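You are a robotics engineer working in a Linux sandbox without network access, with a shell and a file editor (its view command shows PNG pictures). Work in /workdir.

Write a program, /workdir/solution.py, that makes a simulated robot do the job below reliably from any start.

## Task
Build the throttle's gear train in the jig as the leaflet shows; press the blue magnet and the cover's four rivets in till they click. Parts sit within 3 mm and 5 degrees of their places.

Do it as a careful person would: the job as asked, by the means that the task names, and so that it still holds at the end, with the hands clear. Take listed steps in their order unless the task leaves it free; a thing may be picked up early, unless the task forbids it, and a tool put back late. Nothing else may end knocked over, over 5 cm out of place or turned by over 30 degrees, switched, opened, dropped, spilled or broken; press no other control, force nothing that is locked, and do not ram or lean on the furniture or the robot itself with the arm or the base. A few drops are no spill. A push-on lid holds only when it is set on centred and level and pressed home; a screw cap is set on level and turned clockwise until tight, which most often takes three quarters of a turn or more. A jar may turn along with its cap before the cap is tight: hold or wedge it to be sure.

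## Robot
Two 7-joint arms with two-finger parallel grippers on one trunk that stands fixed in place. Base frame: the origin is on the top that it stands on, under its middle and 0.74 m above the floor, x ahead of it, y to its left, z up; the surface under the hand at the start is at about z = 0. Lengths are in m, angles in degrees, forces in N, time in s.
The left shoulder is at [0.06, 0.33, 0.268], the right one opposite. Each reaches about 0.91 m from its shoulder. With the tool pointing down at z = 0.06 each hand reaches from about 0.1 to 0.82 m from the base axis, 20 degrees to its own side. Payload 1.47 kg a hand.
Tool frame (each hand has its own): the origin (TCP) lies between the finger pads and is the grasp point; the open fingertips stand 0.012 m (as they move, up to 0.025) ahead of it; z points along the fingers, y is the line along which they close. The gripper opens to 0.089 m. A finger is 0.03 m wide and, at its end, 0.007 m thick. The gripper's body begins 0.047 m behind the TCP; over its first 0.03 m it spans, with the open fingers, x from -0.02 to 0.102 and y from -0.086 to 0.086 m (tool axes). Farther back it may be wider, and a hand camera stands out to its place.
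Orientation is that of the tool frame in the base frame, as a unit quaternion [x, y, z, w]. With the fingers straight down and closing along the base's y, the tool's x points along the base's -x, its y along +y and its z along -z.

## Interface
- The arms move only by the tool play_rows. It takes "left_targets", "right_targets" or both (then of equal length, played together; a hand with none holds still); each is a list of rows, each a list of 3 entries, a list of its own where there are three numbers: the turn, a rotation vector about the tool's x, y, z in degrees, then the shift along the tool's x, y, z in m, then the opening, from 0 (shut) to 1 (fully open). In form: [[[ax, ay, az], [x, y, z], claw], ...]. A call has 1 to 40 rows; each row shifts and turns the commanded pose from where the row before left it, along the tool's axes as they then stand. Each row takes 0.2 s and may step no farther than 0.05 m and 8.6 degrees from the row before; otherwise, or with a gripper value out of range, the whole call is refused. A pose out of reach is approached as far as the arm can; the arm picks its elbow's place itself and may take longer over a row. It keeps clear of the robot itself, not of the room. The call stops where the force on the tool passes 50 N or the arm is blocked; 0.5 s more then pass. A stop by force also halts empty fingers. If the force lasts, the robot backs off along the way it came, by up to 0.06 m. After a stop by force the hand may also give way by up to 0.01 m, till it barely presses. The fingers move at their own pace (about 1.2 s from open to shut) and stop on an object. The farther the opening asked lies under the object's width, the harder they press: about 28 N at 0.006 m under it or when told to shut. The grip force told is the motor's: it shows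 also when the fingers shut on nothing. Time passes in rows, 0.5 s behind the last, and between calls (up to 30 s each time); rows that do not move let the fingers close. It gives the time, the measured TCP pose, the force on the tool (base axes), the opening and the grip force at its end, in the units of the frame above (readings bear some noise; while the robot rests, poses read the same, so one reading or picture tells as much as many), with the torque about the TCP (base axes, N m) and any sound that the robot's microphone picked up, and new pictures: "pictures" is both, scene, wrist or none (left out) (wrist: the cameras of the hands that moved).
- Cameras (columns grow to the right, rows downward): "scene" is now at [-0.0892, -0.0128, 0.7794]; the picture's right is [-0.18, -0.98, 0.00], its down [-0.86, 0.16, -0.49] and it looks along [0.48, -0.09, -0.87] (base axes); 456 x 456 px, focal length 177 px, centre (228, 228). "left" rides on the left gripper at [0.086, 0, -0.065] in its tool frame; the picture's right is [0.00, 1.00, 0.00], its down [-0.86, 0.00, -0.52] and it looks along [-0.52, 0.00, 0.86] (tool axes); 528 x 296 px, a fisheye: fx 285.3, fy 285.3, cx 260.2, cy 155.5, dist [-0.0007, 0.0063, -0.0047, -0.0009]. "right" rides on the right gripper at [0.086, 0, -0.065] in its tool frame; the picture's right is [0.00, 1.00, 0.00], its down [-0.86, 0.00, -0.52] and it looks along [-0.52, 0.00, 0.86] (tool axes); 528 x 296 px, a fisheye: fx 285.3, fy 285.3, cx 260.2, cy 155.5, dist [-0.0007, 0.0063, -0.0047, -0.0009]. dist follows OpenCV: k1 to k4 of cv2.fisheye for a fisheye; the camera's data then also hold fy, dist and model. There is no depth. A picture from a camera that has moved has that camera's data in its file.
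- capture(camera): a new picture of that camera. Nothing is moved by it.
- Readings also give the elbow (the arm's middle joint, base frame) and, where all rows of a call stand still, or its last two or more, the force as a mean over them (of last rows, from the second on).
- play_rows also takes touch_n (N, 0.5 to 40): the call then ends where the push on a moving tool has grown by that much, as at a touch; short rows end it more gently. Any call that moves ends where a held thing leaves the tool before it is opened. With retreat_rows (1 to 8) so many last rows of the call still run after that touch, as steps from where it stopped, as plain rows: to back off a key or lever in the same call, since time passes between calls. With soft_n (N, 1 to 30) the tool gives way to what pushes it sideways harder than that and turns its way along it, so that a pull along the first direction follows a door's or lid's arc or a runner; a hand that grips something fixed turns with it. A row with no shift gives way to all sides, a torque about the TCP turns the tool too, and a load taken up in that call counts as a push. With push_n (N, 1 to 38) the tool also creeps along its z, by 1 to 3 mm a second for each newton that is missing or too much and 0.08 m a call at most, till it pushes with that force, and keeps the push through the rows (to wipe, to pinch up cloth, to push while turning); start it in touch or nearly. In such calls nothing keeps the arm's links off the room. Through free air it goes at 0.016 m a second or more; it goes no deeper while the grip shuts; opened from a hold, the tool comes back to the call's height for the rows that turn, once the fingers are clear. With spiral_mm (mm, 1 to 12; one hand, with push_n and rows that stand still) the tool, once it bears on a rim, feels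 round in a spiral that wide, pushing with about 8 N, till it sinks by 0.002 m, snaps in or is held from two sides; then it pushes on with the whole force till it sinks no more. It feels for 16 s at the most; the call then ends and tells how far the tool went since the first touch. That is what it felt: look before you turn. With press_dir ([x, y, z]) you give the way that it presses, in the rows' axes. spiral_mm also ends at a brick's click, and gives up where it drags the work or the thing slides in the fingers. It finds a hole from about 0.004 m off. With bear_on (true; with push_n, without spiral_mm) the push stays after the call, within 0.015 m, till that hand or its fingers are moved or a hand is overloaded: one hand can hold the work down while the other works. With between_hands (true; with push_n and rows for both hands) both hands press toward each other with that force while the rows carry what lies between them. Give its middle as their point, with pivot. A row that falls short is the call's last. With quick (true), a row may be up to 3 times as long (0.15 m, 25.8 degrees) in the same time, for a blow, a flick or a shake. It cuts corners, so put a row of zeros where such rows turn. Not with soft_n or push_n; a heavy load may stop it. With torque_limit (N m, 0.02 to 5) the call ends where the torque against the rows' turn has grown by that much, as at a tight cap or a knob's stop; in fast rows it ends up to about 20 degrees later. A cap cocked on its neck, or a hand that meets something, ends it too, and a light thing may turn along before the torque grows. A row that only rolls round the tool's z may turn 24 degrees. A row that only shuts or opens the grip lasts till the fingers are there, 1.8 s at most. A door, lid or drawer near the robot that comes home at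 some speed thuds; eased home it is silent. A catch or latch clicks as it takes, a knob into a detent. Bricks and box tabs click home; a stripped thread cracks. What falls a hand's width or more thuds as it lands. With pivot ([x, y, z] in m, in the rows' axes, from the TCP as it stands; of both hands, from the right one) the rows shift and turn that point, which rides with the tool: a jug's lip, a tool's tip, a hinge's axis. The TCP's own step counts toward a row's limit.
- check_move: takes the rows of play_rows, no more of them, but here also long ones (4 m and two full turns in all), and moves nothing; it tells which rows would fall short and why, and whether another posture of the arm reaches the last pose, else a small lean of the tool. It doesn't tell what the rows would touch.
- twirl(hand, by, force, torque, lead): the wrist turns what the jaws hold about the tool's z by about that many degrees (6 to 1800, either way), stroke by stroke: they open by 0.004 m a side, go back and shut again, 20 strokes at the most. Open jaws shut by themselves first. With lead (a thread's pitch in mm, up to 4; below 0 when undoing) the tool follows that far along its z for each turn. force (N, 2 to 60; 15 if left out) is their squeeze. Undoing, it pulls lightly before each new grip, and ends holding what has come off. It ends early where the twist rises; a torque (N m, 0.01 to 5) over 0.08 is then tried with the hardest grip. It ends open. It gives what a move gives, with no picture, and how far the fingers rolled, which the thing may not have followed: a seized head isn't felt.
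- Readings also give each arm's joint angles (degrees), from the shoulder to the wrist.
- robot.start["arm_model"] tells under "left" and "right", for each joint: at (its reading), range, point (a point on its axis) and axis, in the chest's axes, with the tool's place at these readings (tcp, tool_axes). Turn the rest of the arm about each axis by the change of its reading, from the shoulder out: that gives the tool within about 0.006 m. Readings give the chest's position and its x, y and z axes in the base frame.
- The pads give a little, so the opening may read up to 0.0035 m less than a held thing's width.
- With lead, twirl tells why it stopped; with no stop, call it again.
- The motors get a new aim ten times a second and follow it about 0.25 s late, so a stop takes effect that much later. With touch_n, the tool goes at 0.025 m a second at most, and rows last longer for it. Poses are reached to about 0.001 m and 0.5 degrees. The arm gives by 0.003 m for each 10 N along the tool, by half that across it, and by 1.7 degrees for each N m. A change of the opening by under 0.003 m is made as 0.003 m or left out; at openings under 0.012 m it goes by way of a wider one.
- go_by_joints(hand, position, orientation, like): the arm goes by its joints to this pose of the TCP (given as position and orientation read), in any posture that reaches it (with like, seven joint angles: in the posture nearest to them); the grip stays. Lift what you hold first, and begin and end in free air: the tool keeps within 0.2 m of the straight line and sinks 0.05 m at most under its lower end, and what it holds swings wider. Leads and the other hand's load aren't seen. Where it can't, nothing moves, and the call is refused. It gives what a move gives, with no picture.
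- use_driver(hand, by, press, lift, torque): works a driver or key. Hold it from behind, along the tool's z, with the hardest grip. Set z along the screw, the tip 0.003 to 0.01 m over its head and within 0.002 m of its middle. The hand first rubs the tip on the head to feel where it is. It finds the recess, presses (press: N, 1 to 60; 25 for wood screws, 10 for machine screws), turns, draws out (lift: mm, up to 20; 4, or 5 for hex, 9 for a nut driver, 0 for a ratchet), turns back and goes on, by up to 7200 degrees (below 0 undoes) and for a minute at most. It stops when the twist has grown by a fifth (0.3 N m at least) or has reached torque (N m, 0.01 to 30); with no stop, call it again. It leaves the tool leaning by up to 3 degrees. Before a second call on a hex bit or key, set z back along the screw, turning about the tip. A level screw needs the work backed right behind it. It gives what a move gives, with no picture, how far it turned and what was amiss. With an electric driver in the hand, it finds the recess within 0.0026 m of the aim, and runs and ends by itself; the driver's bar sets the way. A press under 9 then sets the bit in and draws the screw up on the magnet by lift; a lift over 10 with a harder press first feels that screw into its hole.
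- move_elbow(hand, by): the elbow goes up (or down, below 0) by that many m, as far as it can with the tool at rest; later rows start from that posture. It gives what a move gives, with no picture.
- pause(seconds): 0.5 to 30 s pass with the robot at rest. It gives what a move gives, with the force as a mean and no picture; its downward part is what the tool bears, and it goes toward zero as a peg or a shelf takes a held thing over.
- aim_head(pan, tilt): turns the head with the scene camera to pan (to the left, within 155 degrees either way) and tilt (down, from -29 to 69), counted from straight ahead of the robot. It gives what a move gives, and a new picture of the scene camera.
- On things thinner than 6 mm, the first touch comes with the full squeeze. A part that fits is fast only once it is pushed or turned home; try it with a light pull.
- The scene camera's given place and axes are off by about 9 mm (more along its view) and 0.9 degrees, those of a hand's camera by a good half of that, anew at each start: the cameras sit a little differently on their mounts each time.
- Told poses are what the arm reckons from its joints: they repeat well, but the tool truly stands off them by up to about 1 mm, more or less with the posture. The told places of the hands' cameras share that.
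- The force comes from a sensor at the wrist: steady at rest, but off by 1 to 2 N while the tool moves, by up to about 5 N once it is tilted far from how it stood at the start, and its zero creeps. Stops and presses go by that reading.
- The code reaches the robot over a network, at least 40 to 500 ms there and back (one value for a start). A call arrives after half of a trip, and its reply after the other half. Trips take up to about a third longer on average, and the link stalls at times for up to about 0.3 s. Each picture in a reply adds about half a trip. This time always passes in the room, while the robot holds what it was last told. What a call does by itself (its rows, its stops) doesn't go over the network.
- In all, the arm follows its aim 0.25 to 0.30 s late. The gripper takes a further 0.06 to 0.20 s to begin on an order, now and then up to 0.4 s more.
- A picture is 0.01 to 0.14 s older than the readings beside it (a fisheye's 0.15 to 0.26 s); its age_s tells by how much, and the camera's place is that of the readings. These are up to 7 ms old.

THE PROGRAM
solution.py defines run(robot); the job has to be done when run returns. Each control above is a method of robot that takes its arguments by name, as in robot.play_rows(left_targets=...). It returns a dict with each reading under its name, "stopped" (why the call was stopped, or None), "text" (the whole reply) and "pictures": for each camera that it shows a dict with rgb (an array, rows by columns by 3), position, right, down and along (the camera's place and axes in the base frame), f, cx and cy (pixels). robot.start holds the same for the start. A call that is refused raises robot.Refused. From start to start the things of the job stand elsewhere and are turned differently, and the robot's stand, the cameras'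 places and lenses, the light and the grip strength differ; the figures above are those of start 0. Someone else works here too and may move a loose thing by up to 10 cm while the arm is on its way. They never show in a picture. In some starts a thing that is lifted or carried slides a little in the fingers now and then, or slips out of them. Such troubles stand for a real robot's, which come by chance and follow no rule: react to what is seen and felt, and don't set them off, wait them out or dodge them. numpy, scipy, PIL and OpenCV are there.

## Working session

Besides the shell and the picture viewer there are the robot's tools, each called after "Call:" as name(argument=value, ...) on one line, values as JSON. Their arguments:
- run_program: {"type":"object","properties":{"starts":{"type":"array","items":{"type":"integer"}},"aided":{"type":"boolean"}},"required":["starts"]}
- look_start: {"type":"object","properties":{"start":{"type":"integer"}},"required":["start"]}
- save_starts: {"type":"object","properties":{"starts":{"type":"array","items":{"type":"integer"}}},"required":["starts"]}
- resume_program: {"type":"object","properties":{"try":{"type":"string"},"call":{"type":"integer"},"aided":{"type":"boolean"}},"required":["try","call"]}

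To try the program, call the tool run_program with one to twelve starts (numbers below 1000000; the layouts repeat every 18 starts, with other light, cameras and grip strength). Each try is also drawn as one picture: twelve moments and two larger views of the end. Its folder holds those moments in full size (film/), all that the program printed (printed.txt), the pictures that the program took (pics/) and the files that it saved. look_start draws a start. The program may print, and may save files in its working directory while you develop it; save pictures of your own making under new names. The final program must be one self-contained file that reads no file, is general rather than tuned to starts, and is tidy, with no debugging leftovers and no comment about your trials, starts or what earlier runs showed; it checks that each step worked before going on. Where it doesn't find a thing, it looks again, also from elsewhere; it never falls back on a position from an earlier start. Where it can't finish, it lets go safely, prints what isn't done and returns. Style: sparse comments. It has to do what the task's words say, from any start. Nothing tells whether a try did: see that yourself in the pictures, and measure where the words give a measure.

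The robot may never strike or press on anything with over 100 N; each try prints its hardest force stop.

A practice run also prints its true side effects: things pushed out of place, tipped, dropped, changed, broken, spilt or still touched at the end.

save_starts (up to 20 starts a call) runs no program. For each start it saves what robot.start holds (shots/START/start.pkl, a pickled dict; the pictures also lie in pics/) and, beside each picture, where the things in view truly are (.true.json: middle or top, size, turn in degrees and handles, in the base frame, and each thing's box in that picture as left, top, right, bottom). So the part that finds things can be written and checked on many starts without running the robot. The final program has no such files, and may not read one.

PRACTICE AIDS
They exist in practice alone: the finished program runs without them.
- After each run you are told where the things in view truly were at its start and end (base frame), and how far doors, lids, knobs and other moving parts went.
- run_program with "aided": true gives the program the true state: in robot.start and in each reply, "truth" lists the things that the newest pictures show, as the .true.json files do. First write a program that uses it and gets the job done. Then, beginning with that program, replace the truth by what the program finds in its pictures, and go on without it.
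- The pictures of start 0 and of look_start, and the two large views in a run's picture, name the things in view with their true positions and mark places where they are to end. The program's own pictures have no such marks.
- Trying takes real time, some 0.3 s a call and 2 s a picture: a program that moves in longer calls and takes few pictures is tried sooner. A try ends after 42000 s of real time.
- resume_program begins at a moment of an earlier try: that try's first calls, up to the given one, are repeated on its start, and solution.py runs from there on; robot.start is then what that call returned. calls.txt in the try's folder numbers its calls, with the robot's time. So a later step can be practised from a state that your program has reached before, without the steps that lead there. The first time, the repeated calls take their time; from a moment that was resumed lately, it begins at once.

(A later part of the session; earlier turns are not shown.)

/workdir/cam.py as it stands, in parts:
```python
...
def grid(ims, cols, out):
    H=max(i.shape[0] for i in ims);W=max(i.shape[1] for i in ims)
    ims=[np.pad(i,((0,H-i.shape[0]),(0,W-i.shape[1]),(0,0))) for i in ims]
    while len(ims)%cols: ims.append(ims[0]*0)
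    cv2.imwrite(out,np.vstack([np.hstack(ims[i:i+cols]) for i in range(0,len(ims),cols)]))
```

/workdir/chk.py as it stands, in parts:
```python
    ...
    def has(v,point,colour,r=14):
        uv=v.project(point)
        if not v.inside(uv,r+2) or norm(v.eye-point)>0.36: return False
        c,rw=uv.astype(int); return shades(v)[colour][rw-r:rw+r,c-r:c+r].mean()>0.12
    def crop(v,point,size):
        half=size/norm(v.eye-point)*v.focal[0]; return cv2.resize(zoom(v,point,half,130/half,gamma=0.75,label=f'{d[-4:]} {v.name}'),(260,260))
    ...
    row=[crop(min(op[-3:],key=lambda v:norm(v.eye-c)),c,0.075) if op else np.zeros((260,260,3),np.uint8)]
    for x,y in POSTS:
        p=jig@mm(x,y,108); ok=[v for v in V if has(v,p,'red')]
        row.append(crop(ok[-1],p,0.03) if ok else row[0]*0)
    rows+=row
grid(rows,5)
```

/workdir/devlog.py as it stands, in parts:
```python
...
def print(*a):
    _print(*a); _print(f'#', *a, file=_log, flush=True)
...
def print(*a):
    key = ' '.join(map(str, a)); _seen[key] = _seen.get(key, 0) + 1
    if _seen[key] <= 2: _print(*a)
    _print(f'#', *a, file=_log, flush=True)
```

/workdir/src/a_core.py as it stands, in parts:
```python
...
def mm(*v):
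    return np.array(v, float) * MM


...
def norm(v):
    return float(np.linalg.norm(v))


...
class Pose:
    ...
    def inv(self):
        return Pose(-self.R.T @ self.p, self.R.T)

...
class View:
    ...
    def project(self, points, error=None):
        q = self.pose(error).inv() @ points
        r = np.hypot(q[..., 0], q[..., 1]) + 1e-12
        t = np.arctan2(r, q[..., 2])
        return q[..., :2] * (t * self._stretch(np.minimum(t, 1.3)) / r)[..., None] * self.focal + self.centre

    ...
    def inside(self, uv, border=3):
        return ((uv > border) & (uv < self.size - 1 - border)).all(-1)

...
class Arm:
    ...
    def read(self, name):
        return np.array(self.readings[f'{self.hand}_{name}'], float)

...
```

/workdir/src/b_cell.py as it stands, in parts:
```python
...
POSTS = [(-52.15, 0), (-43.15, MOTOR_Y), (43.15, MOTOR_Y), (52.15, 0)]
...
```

View /workdir/v/m.png

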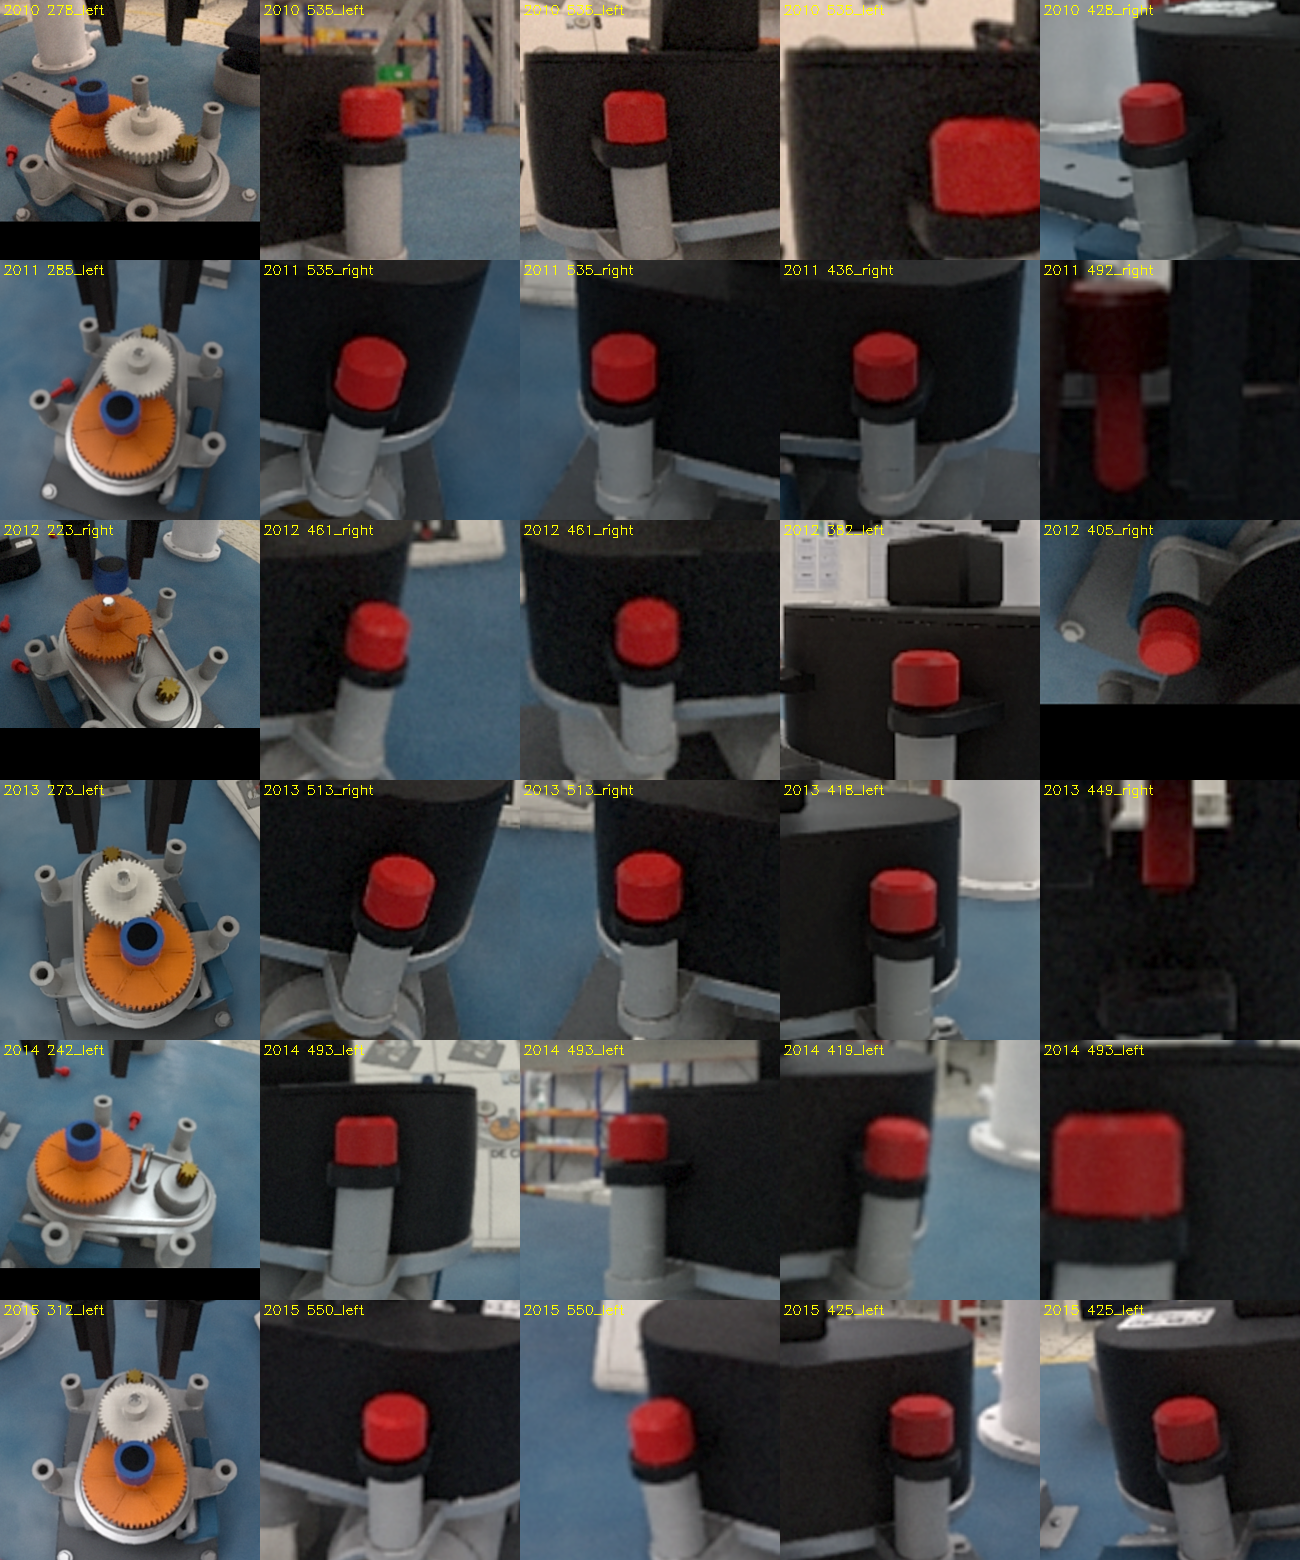

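```bash
cd /workdir && python3 - <<'E'
s=open('chk.py').read()
i=s.index('    op=[v'); j=s.index('    for x,y in POSTS')
s=s[:i]+"""    op=[v for v in V if has(v,jig@mm(0,-15,98),'orange',8) and norm(v.eye-c)<0.26 and v.inside(v.project(jig@mm(0,42,104)),20)]
    row=[crop(v,c,0.075) for v in op[-2:]]
    row+=[np.zeros((260,260,3),np.uint8)]*(2-len(row))
"""+s[j:]
s=s.replace("ok=[v for v in V if has(v,p,'red')]","ok=[v for v in V if has(v,p,'red',6) and (jig.inv()@v.eye)[0]*x>0]").replace('grid(rows,5)','grid([cv2.resize(r,(220,220)) for r in rows],6)')
open('chk.py','w').write(s)
E
python3 chk.py 050; cp v/m.png v/c050.png
```

```text
(no output)
```

View /workdir/v/c050.png

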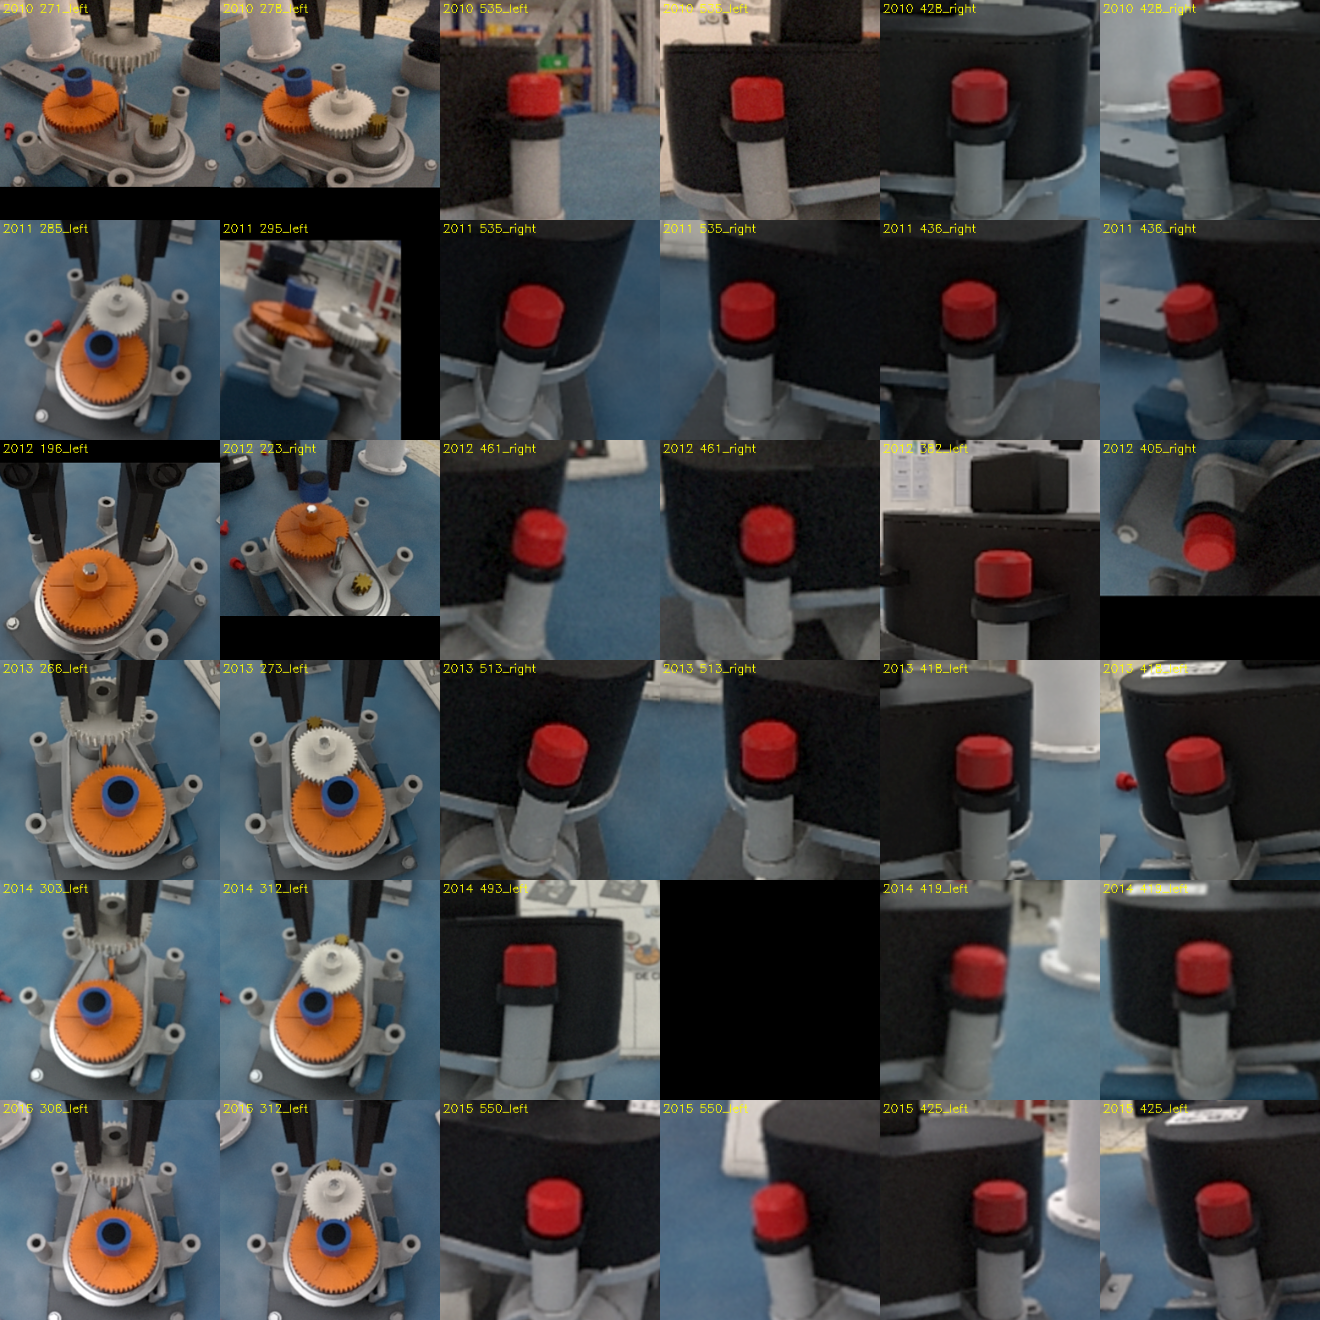

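Call:
run_program(starts=[2016,2017,2018,2019,2020,2021])

```text
start 2016: the program ran to its end; ended at 916 s after 481 calls; force stops 0; side effects: none; picture: runs/051_start2016/film.png
truly, at the start (base frame, m): drive motor middle [0.489, -0.106, 0.032], turned -82.0 degrees; idler axle middle [0.4, 0.295, 0.029], turned -90.0 degrees; coil spring middle [0.324, 0.11, 0.006], turned -151.0 degrees; throttle gear middle [0.245, 0.247, 0.008], turned 172.0 degrees; idler gear middle [0.445, 0.235, 0.014], turned 157.0 degrees; gear cover middle [0.434, -0.424, 0.035], turned 62.0 degrees; magnet rotor middle [0.273, 0.084, 0.007], turned 11.0 degrees; push rivet middle [0.182, 0.087, 0.007], turned 28.0 degrees; push rivet middle [0.456, 0.09, 0.007], turned 145.0 degrees; push rivet middle [0.336, -0.191, 0.007], turned -77.0 degrees; push rivet middle [0.461, -0.224, 0.007], turned -100.0 degrees; gear train leaflet middle [0.657, -0.058, 0.133], turned -86.0 degrees
truly, at the end (base frame, m): gear cover middle [0.36, -0.028, 0.113], turned -90.0 degrees; push rivet middle [0.403, 0.009, 0.102], turned 45.0 degrees; push rivet middle [0.308, -0.053, 0.102], turned 155.0 degrees; push rivet middle [0.412, -0.053, 0.102], turned 14.0 degrees; push rivet middle [0.317, 0.009, 0.102], turned -177.0 degrees
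rivet: stopped (right hand): the held thing left the tool
The gear train is built; the magnet and all four rivets clicked.

start 2017: the program ran to its end; ended at 1093 s after 519 calls; force stops 0; side effects: none; picture: runs/051_start2017/film.png
truly, at the start (base frame, m): drive motor middle [0.23, 0.006, 0.032], turned 37.0 degrees; idler axle middle [0.35, 0.245, 0.029], turned -90.0 degrees; throttle gear middle [0.185, 0.085, 0.008], turned 38.0 degrees; idler gear middle [0.274, 0.064, 0.014], turned -43.0 degrees; gear cover middle [0.395, -0.278, 0.035], turned -31.0 degrees; magnet rotor middle [0.226, -0.123, 0.007], turned -19.0 degrees; push rivet middle [0.304, -0.422, 0.007], turned -35.0 degrees; push rivet middle [0.112, -0.095, 0.007], turned 82.0 degrees; push rivet middle [0.277, -0.506, 0.007], turned 177.0 degrees; push rivet middle [0.136, 0.015, 0.007], turned 13.0 degrees; gear train leaflet middle [0.621, -0.003, 0.133], turned -92.0 degrees
truly, at the end (base frame, m): gear cover middle [0.31, -0.077, 0.113], turned -90.0 degrees; push rivet middle [0.258, -0.103, 0.102], turned 149.0 degrees; push rivet middle [0.353, -0.041, 0.102], turned 45.0 degrees; push rivet middle [0.267, -0.041, 0.102], turned 147.0 degrees; push rivet middle [0.362, -0.103, 0.102], turned 45.0 degrees
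The gear train is built; the magnet and all four rivets clicked.

start 2018: the program ran to its end; ended at 1061 s after 492 calls; force stops 0; side effects: none; picture: runs/051_start2018/film.png
truly, at the start (base frame, m): drive motor middle [0.247, 0.14, 0.032], turned -120.0 degrees; idler axle middle [0.35, 0.345, 0.029], turned -90.0 degrees; coil spring middle [0.204, 0.047, 0.006], turned -161.0 degrees; throttle gear middle [0.474, 0.281, 0.008], turned 88.0 degrees; idler gear middle [0.385, 0.131, 0.014], turned -134.0 degrees; gear cover middle [0.409, -0.306, 0.035], turned 158.0 degrees; magnet rotor middle [0.465, -0.193, 0.007], turned -79.0 degrees; push rivet middle [0.199, -0.353, 0.007], turned -118.0 degrees; push rivet middle [0.119, 0.023, 0.007], turned -87.0 degrees; push rivet middle [0.211, -0.077, 0.007], turned 115.0 degrees; push rivet middle [0.291, -0.248, 0.007], turned -120.0 degrees; gear train leaflet middle [0.617, -0.017, 0.133], turned -90.0 degrees
truly, at the end (base frame, m): gear cover middle [0.31, 0.022, 0.113], turned -90.0 degrees; push rivet middle [0.258, -0.003, 0.102], turned -150.0 degrees; push rivet middle [0.353, 0.059, 0.102], turned 2.0 degrees; push rivet middle [0.362, -0.003, 0.102], turned 16.0 degrees; push rivet middle [0.267, 0.059, 0.102], turned 177.0 degrees
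magnet: stopped (right hand): the held thing left the tool
The gear train is built; the magnet and all four rivets clicked.

start 2019: the program ran to its end; ended at 841 s after 451 calls; force stops 0; side effects: none; picture: runs/051_start2019/film.png
truly, at the start (base frame, m): drive motor middle [0.431, 0.276, 0.032], turned 83.0 degrees; idler axle middle [0.35, 0.395, 0.029], turned -90.0 degrees; coil spring middle [0.157, 0.23, 0.006], turned -123.0 degrees; throttle gear middle [0.403, 0.496, 0.008], turned 136.0 degrees; idler gear middle [0.296, 0.227, 0.014], turned 8.0 degrees; gear cover middle [0.349, -0.274, 0.035], turned 1.0 degrees; magnet rotor middle [0.24, -0.02, 0.007], turned 71.0 degrees; push rivet middle [0.442, 0.059, 0.007], turned 145.0 degrees; push rivet middle [0.388, -0.039, 0.007], turned -20.0 degrees; push rivet middle [0.459, 0.0, 0.007], turned 53.0 degrees; push rivet middle [0.176, -0.034, 0.007], turned -1.0 degrees; gear train leaflet middle [0.607, 0.072, 0.133], turned -89.0 degrees
truly, at the end (base frame, m): gear cover middle [0.31, 0.073, 0.113], turned -90.0 degrees; push rivet middle [0.267, 0.109, 0.102], turned -150.0 degrees; push rivet middle [0.362, 0.047, 0.102], turned -30.0 degrees; push rivet middle [0.258, 0.047, 0.102], turned -156.0 degrees; push rivet middle [0.353, 0.109, 0.102], turned -6.0 degrees
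The gear train is built; the magnet and all four rivets clicked.

start 2020: the program ran to its end; ended at 906 s after 467 calls; force stops 0; side effects: none; picture: runs/051_start2020/film.png
truly, at the start (base frame, m): drive motor middle [0.474, 0.026, 0.032], turned 110.0 degrees; idler axle middle [0.4, 0.395, 0.029], turned -90.0 degrees; coil spring middle [0.203, 0.09, 0.006], turned 91.0 degrees; throttle gear middle [0.455, 0.236, 0.008], turned -42.0 degrees; idler gear middle [0.49, 0.232, 0.014], turned 4.0 degrees; gear cover middle [0.154, -0.121, 0.035], turned 157.0 degrees; magnet rotor middle [0.494, -0.106, 0.007], turned 55.0 degrees; push rivet middle [0.359, 0.229, 0.007], turned -78.0 degrees; push rivet middle [0.338, -0.06, 0.007], turned 20.0 degrees; push rivet middle [0.318, -0.025, 0.013], turned -95.0 degrees; push rivet middle [0.178, -0.269, 0.007], turned -31.0 degrees; gear train leaflet middle [0.662, 0.084, 0.133], turned -94.0 degrees
truly, at the end (base frame, m): gear cover middle [0.36, 0.073, 0.113], turned -90.0 degrees; push rivet middle [0.412, 0.047, 0.102], turned -60.0 degrees; push rivet middle [0.308, 0.047, 0.102], turned -115.0 degrees; push rivet middle [0.317, 0.109, 0.102], turned -119.0 degrees
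The gear train is built; the magnet and all four rivets clicked.

start 2021: the program ran to its end; ended at 856 s after 434 calls; force stops 0; side effects: none; picture: runs/051_start2021/film.png
truly, at the start (base frame, m): drive motor middle [0.474, 0.349, 0.032], turned 99.0 degrees; idler axle middle [0.4, 0.295, 0.029], turned -90.0 degrees; coil spring middle [0.173, 0.272, 0.006], turned -110.0 degrees; throttle gear middle [0.163, 0.052, 0.008], turned -32.0 degrees; idler gear middle [0.24, 0.138, 0.014], turned 104.0 degrees; gear cover middle [0.407, -0.385, 0.035], turned 166.0 degrees; magnet rotor middle [0.415, -0.257, 0.007], turned -52.0 degrees; push rivet middle [0.473, -0.123, 0.007], turned 64.0 degrees; push rivet middle [0.223, -0.021, 0.007], turned 77.0 degrees; push rivet middle [0.39, -0.167, 0.007], turned 113.0 degrees; push rivet middle [0.464, -0.204, 0.007], turned -33.0 degrees; gear train leaflet middle [0.605, 0.067, 0.133], turned -88.0 degrees
truly, at the end (base frame, m): gear cover middle [0.36, -0.027, 0.113], turned -90.0 degrees; push rivet middle [0.317, 0.009, 0.102], turned 168.0 degrees; push rivet middle [0.403, 0.009, 0.102], turned 15.0 degrees; push rivet middle [0.412, -0.053, 0.102], turned 30.0 degrees; push rivet middle [0.308, -0.053, 0.102], turned 135.0 degrees
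The gear train is built; the magnet and all four rivets clicked.
```

```bash
cd /workdir; python3 chk.py 051; cp v/m.png v/c051.png; python3 - <<'E'
import glob,cv2,numpy as np
fs=[f for f in sorted(glob.glob('runs/050_start2012/pics/*.png')) if 224<int(f.split('/')[-1][:3])<310]
print([f.split('/')[-1] for f in fs])
ims=[cv2.imread(f)[::-1,::-1].copy() for f in fs][:15]
for i,f in zip(ims,fs): cv2.putText(i,f.split('/')[-1],(4,16),0,0.55,(0,255,255),1)
while len(ims)%3: ims.append(ims[0]*0)
cv2.imwrite('v/n.png',np.vstack([np.hstack(ims[i:i+3]) for i in range(0,len(ims),3)]))
E
```

```text
['232_right.png', '241_right.png', '244_right.png', '247_right.png', '251_right.png', '255_right.png', '262_right.png', '269_right.png', '271_right.png', '274_right.png', '279_right.png', '283_right.png', '289_right.png', '298_right.png', '300_right.png', '306_left.png']
```

View /workdir/v/c051.png

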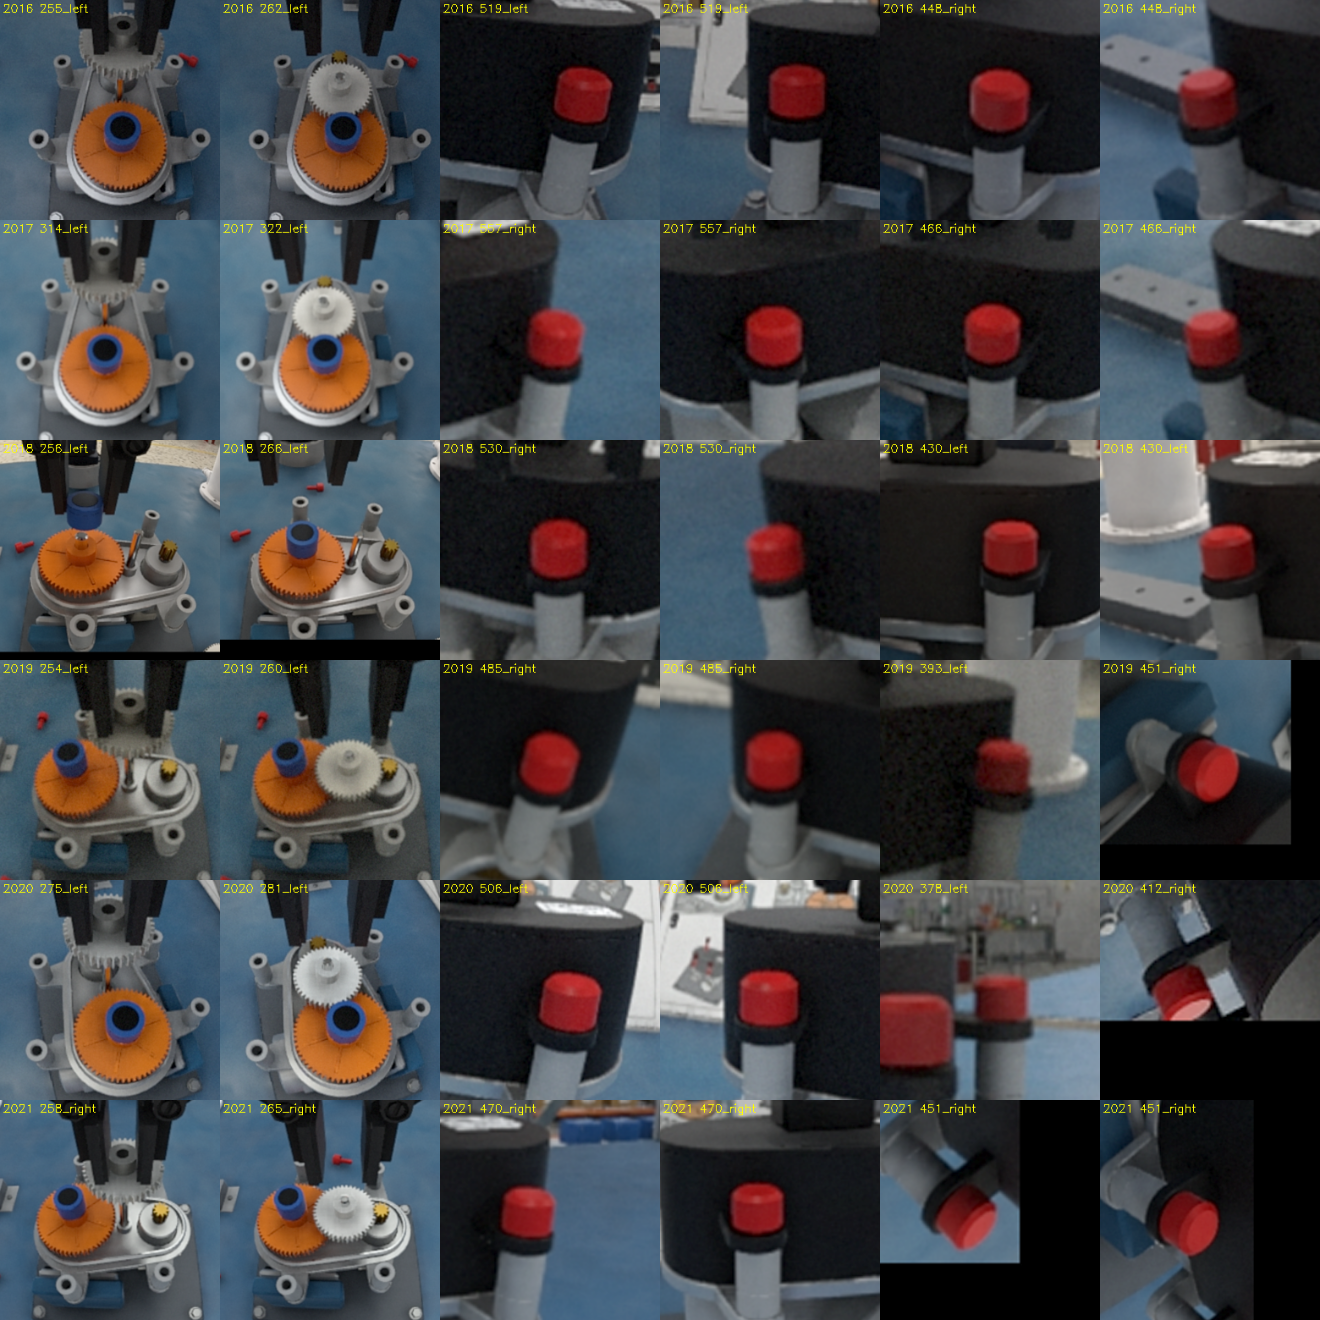

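View /workdir/v/n.png

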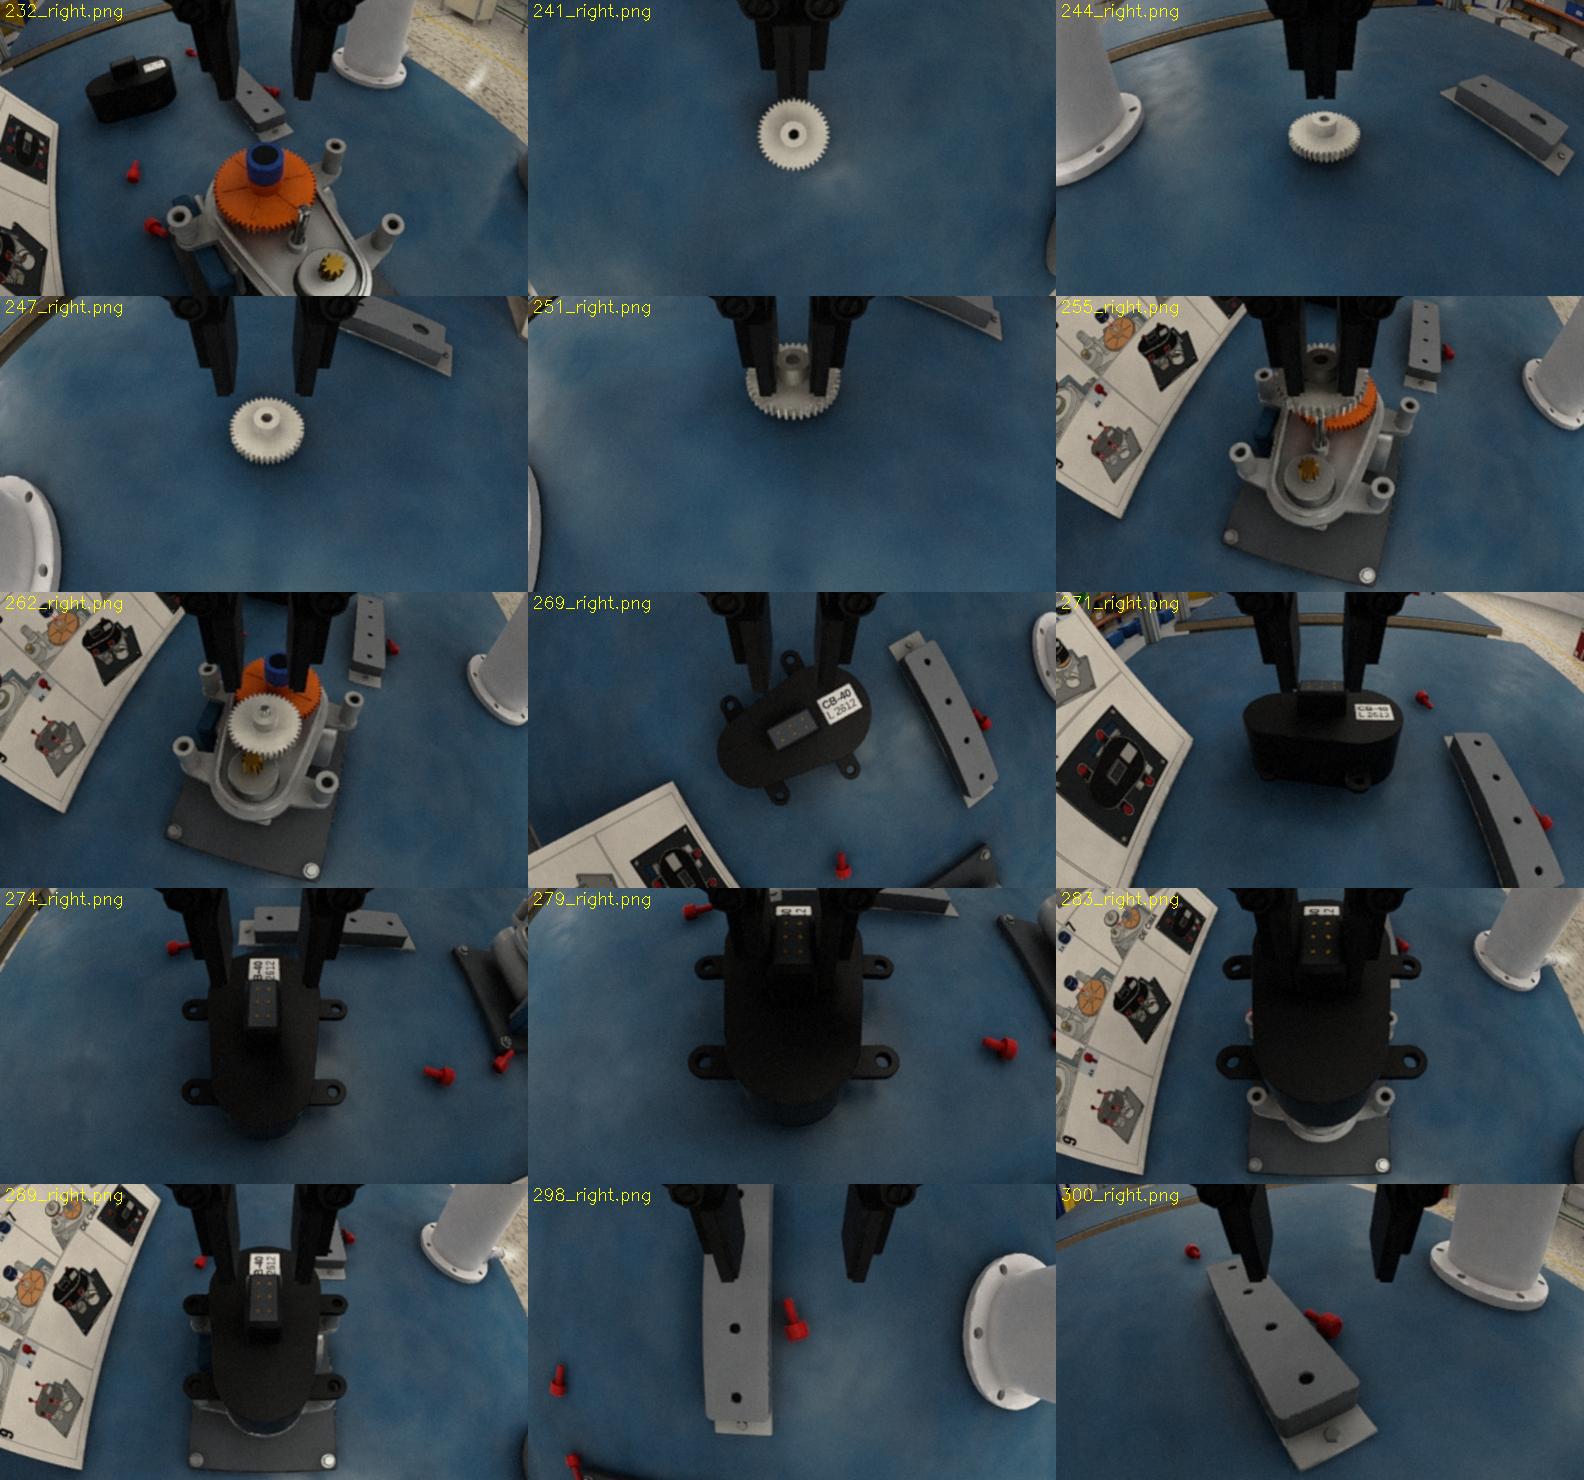

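Call:
run_program(starts=[2022,2023,2024,2025,2026,2027])

```text
start 2022: the program ran to its end; ended at 757 s after 408 calls; force stops 0; side effects: none; picture: runs/052_start2022/film.png
truly, at the start (base frame, m): drive motor middle [0.304, 0.415, 0.032], turned 172.0 degrees; idler axle middle [0.4, 0.345, 0.029], turned -90.0 degrees; coil spring middle [0.321, 0.266, 0.006], turned -63.0 degrees; throttle gear middle [0.231, 0.226, 0.008], turned 176.0 degrees; idler gear middle [0.184, 0.094, 0.014], turned -130.0 degrees; gear cover middle [0.397, -0.183, 0.035], turned -70.0 degrees; magnet rotor middle [0.35, 0.127, 0.007], turned -92.0 degrees; push rivet middle [0.389, 0.177, 0.007], turned 165.0 degrees; push rivet middle [0.24, -0.348, 0.007], turned -145.0 degrees; push rivet middle [0.246, 0.027, 0.007], turned 30.0 degrees; push rivet middle [0.328, -0.296, 0.007], turned -129.0 degrees; gear train leaflet middle [0.641, 0.115, 0.133], turned -101.0 degrees
truly, at the end (base frame, m): gear cover middle [0.359, 0.022, 0.113], turned -90.0 degrees; push rivet middle [0.412, -0.003, 0.102], turned 37.0 degrees; push rivet middle [0.308, -0.003, 0.102], turned -150.0 degrees; push rivet middle [0.403, 0.059, 0.102], turned 42.0 degrees; push rivet middle [0.317, 0.059, 0.102], turned -164.0 degrees
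idler: the idler is not between the fingers
The gear train is built; the magnet and all four rivets clicked.

start 2023: the program ran to its end; ended at 1405 s after 381 calls; force stops 0; side effects: none; picture: runs/052_start2023/film.png
truly, at the start (base frame, m): drive motor middle [0.37, 0.242, 0.032], turned 112.0 degrees; idler axle middle [0.3, 0.295, 0.029], turned -90.0 degrees; coil spring middle [0.172, 0.094, 0.006], turned 149.0 degrees; throttle gear middle [0.078, 0.209, 0.008], turned -13.0 degrees; idler gear middle [0.188, 0.01, 0.014], turned -167.0 degrees; gear cover middle [0.383, -0.376, 0.035], turned -87.0 degrees; magnet rotor middle [0.114, -0.048, 0.007], turned 162.0 degrees; push rivet middle [0.187, -0.038, 0.007], turned 155.0 degrees; push rivet middle [0.348, -0.133, 0.007], turned 19.0 degrees; push rivet middle [0.343, -0.194, 0.007], turned -35.0 degrees; push rivet middle [0.422, -0.116, 0.007], turned 64.0 degrees; gear train leaflet middle [0.562, -0.029, 0.133], turned -90.0 degrees
truly, at the end (base frame, m): drive motor middle [0.687, 0.582, 0.015], turned -119.0 degrees; idler axle middle [0.3, 0.295, 0.029], turned -90.0 degrees; coil spring middle [0.172, 0.094, 0.006], turned 149.0 degrees; throttle gear middle [0.078, 0.209, 0.008], turned -13.0 degrees; idler gear middle [0.188, 0.01, 0.014], turned -167.0 degrees; gear cover middle [0.383, -0.376, 0.035], turned -87.0 degrees; magnet rotor middle [0.114, -0.048, 0.007], turned 162.0 degrees; push rivet middle [0.187, -0.038, 0.007], turned 155.0 degrees; push rivet middle [0.348, -0.133, 0.007], turned 19.0 degrees; push rivet middle [0.343, -0.194, 0.007], turned -35.0 degrees; push rivet middle [0.422, -0.116, 0.007], turned 64.0 degrees
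motor: stopped (left hand): the held thing left the tool
motor: no grip was found for the motor
motor: the motor could not be measured
motor: the motor could not be measured
motor: no grip was found for the motor
motor: no grip was found for the motor
motor: no grip was found for the motor
motor: the motor could not be measured
motor: the motor could not be measured
motor: no grip was found for the motor
motor: no grip was found for the motor
motor: no grip was found for the motor
motor: no grip was found for the motor
motor: no grip was found for the motor
motor: no grip was found for the motor
motor: no grip was found for the motor
motor: no grip was found for the motor
motor: no grip was found for the motor
motor: no grip was found for the motor
motor: no grip was found for the motor
Stopped, as the motor could not be fitted. Not fitted: motor, axle, spring, gear, magnet, idler, cover, rivet, rivet, rivet, rivet.

start 2024: the program ran to its end; ended at 962 s after 420 calls; force stops 0; side effects: none; picture: runs/052_start2024/film.png
truly, at the start (base frame, m): drive motor middle [0.253, 0.206, 0.032], turned 175.0 degrees; idler axle middle [0.3, 0.395, 0.029], turned -90.0 degrees; coil spring middle [0.388, 0.26, 0.006], turned 99.0 degrees; throttle gear middle [0.169, 0.272, 0.008], turned 138.0 degrees; idler gear middle [0.141, 0.146, 0.014], turned -136.0 degrees; gear cover middle [0.278, -0.255, 0.035], turned 75.0 degrees; magnet rotor middle [0.417, 0.196, 0.007], turned 120.0 degrees; push rivet middle [0.25, -0.078, 0.007], turned -111.0 degrees; push rivet middle [0.404, -0.194, 0.007], turned 105.0 degrees; push rivet middle [0.25, -0.142, 0.007], turned -76.0 degrees; push rivet middle [0.38, -0.09, 0.007], turned -42.0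 degrees; gear train leaflet middle [0.56, 0.03, 0.133], turned -85.0 degrees
truly, at the end (base frame, m): gear cover middle [0.26, 0.073, 0.113], turned -90.0 degrees; push rivet middle [0.303, 0.109, 0.102], turned -15.0 degrees; push rivet middle [0.217, 0.109, 0.102], turned -149.0 degrees; push rivet middle [0.312, 0.047, 0.102], turned -9.0 degrees; push rivet middle [0.208, 0.047, 0.102], turned -121.0 degrees
The gear train is built; the magnet and all four rivets clicked.

start 2025: the program ran to its end; ended at 776 s after 433 calls; force stops 0; side effects: none; picture: runs/052_start2025/film.png
truly, at the start (base frame, m): drive motor middle [0.303, 0.151, 0.032], turned -127.0 degrees; idler axle middle [0.4, 0.295, 0.029], turned -90.0 degrees; coil spring middle [0.257, 0.3, 0.006], turned 132.0 degrees; throttle gear middle [0.492, 0.133, 0.008], turned 74.0 degrees; idler gear middle [0.193, 0.0, 0.014], turned 38.0 degrees; gear cover middle [0.447, -0.34, 0.035], turned 20.0 degrees; magnet rotor middle [0.452, 0.014, 0.007], turned 109.0 degrees; push rivet middle [0.283, 0.1, 0.007], turned 134.0 degrees; push rivet middle [0.481, -0.155, 0.007], turned -105.0 degrees; push rivet middle [0.379, -0.169, 0.007], turned 18.0 degrees; push rivet middle [0.187, -0.059, 0.007], turned -143.0 degrees; gear train leaflet middle [0.669, -0.084, 0.133], turned -86.0 degrees
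truly, at the end (base frame, m): gear cover middle [0.36, -0.028, 0.113], turned -90.0 degrees; push rivet middle [0.412, -0.053, 0.102], turned 15.0 degrees; push rivet middle [0.308, -0.053, 0.102], turned -150.0 degrees; push rivet middle [0.403, 0.009, 0.102], turned 33.0 degrees; push rivet middle [0.317, 0.009, 0.102], turned -142.0 degrees
The gear train is built; the magnet and all four rivets clicked.

start 2026: the program ran to its end; ended at 883 s after 460 calls; force stops 0; side effects: none; picture: runs/052_start2026/film.png
truly, at the start (base frame, m): drive motor middle [0.286, 0.098, 0.032], turned -94.0 degrees; idler axle middle [0.145, 0.138, 0.029], turned -45.0 degrees; coil spring middle [0.398, -0.025, 0.006], turned -32.0 degrees; throttle gear middle [0.177, 0.303, 0.008], turned -136.0 degrees; idler gear middle [0.109, -0.004, 0.014], turned 8.0 degrees; gear cover middle [0.54, -0.205, 0.035], turned 133.0 degrees; magnet rotor middle [0.235, 0.012, 0.007], turned 13.0 degrees; push rivet middle [0.168, -0.138, 0.007], turned -152.0 degrees; push rivet middle [0.458, -0.041, 0.007], turned -93.0 degrees; push rivet middle [0.375, -0.479, 0.007], turned -16.0 degrees; push rivet middle [0.461, -0.15, 0.007], turned 35.0 degrees; gear train leaflet middle [0.593, 0.045, 0.133], turned -48.0 degrees
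truly, at the end (base frame, m): gear cover middle [0.344, -0.119, 0.113], turned -45.0 degrees; push rivet middle [0.288, -0.123, 0.102], turned -84.0 degrees; push rivet middle [0.326, -0.173, 0.102], turned -76.0 degrees
The gear train is built; the magnet and all four rivets clicked.

start 2027: the program ran to its end; ended at 1054 s after 487 calls; force stops 0; side effects: none; picture: runs/052_start2027/film.png
truly, at the start (base frame, m): drive motor middle [0.433, 0.512, 0.032], turned -178.0 degrees; idler axle middle [0.3, 0.445, 0.029], turned -90.0 degrees; coil spring middle [0.398, 0.032, 0.006], turned -105.0 degrees; throttle gear middle [0.166, 0.317, 0.008], turned -149.0 degrees; idler gear middle [0.199, 0.259, 0.014], turned -102.0 degrees; gear cover middle [0.209, -0.294, 0.035], turned 154.0 degrees; magnet rotor middle [0.404, 0.178, 0.007], turned 170.0 degrees; push rivet middle [0.374, 0.105, 0.007], turned 143.0 degrees; push rivet middle [0.388, -0.095, 0.007], turned 76.0 degrees; push rivet middle [0.151, 0.168, 0.007], turned -166.0 degrees; push rivet middle [0.291, -0.096, 0.007], turned -17.0 degrees; gear train leaflet middle [0.559, 0.035, 0.133], turned -90.0 degrees
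truly, at the end (base frame, m): gear cover middle [0.26, 0.122, 0.113], turned -90.0 degrees; push rivet middle [0.208, 0.097, 0.102], turned -121.0 degrees; push rivet middle [0.217, 0.159, 0.102], turned -136.0 degrees; push rivet middle [0.312, 0.097, 0.102], turned -48.0 degrees; push rivet middle [0.303, 0.159, 0.102], turned -29.0 degrees
idler: the idler is not between the fingers
rivet: a move was refused: it found no way there; nothing moved
The gear train is built; the magnet and all four rivets clicked.
```

```bash
cd /workdir; sed -n 55,100p runs/052_start2023/calls.txt | tr '\n' ';'; python3 - <<'E'
import glob,cv2,numpy as np
fs=[f for f in sorted(glob.glob('runs/052_start2023/pics/*.png')) if 62<int(f.split('/')[-1][:3])<170]
print([f.split('/')[-1][:-4] for f in fs])
fs=fs[:9]+fs[-9:]
ims=[cv2.imread(f)[::-1,::-1].copy() for f in fs]
for i,f in zip(ims,fs): cv2.putText(i,f.split('/')[-1],(4,16),0,0.55,(0,255,255),1)
while len(ims)%3: ims.append(ims[0]*0)
cv2.imwrite('v/n.png',np.vstack([np.hstack(ims[i:i+3]) for i in range(0,len(ims),3)]))
E
```

```text
55 106.0 s capture;56 108.2 s go_by_joints;57 108.3 s capture;58 112.2 s go_by_joints;59 112.2 s capture;60 128.4 s go_by_joints;61 128.4 s capture;62 130.4 s go_by_joints;63 132.6 s go_by_joints;64 132.7 s capture;65 142.2 s go_by_joints;66 142.3 s capture;67 144.9 s go_by_joints;68 145.0 s capture;69 147.5 s go_by_joints;70 147.6 s capture;71 153.9 s play_rows;72 155.0 s go_by_joints;73 155.1 s capture;74 156.1 s play_rows;75 158.5 s play_rows;76 160.0 s play_rows;77 160.1 s capture;78 162.8 s play_rows;79 164.9 s go_by_joints;80 166.2 s play_rows;81 168.9 s play_rows;82 170.6 s go_by_joints;83 170.7 s capture;84 174.3 s go_by_joints;85 178.3 s go_by_joints;86 178.4 s capture;87 181.0 s go_by_joints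;88 183.7 s go_by_joints;89 186.3 s go_by_joints;90 189.9 s go_by_joints;91 192.8 s go_by_joints;92 193.9 s go_by_joints;93 194.0 s capture;94 205.5 s go_by_joints;95 207.2 s go_by_joints;96 207.3 s capture;97 210.0 s go_by_joints;98 214.1 s go_by_joints;99 214.2 s capture;100 246.7 s play_rows;['064_left', '066_left', '069_left', '071_left', '073_left', '076_left', '079_left', '082_left', '085_left', '087_left', '089_left', '093_left', '097_left', '104_left', '108_left', '117_right', '121_right', '124_right', '129_right', '133_right', '136_right', '138_right', '141_right', '143_right', '147_left', '149_left', '151_left', '156_right', '158_right', '161_right', '164_left', '167_right']
```

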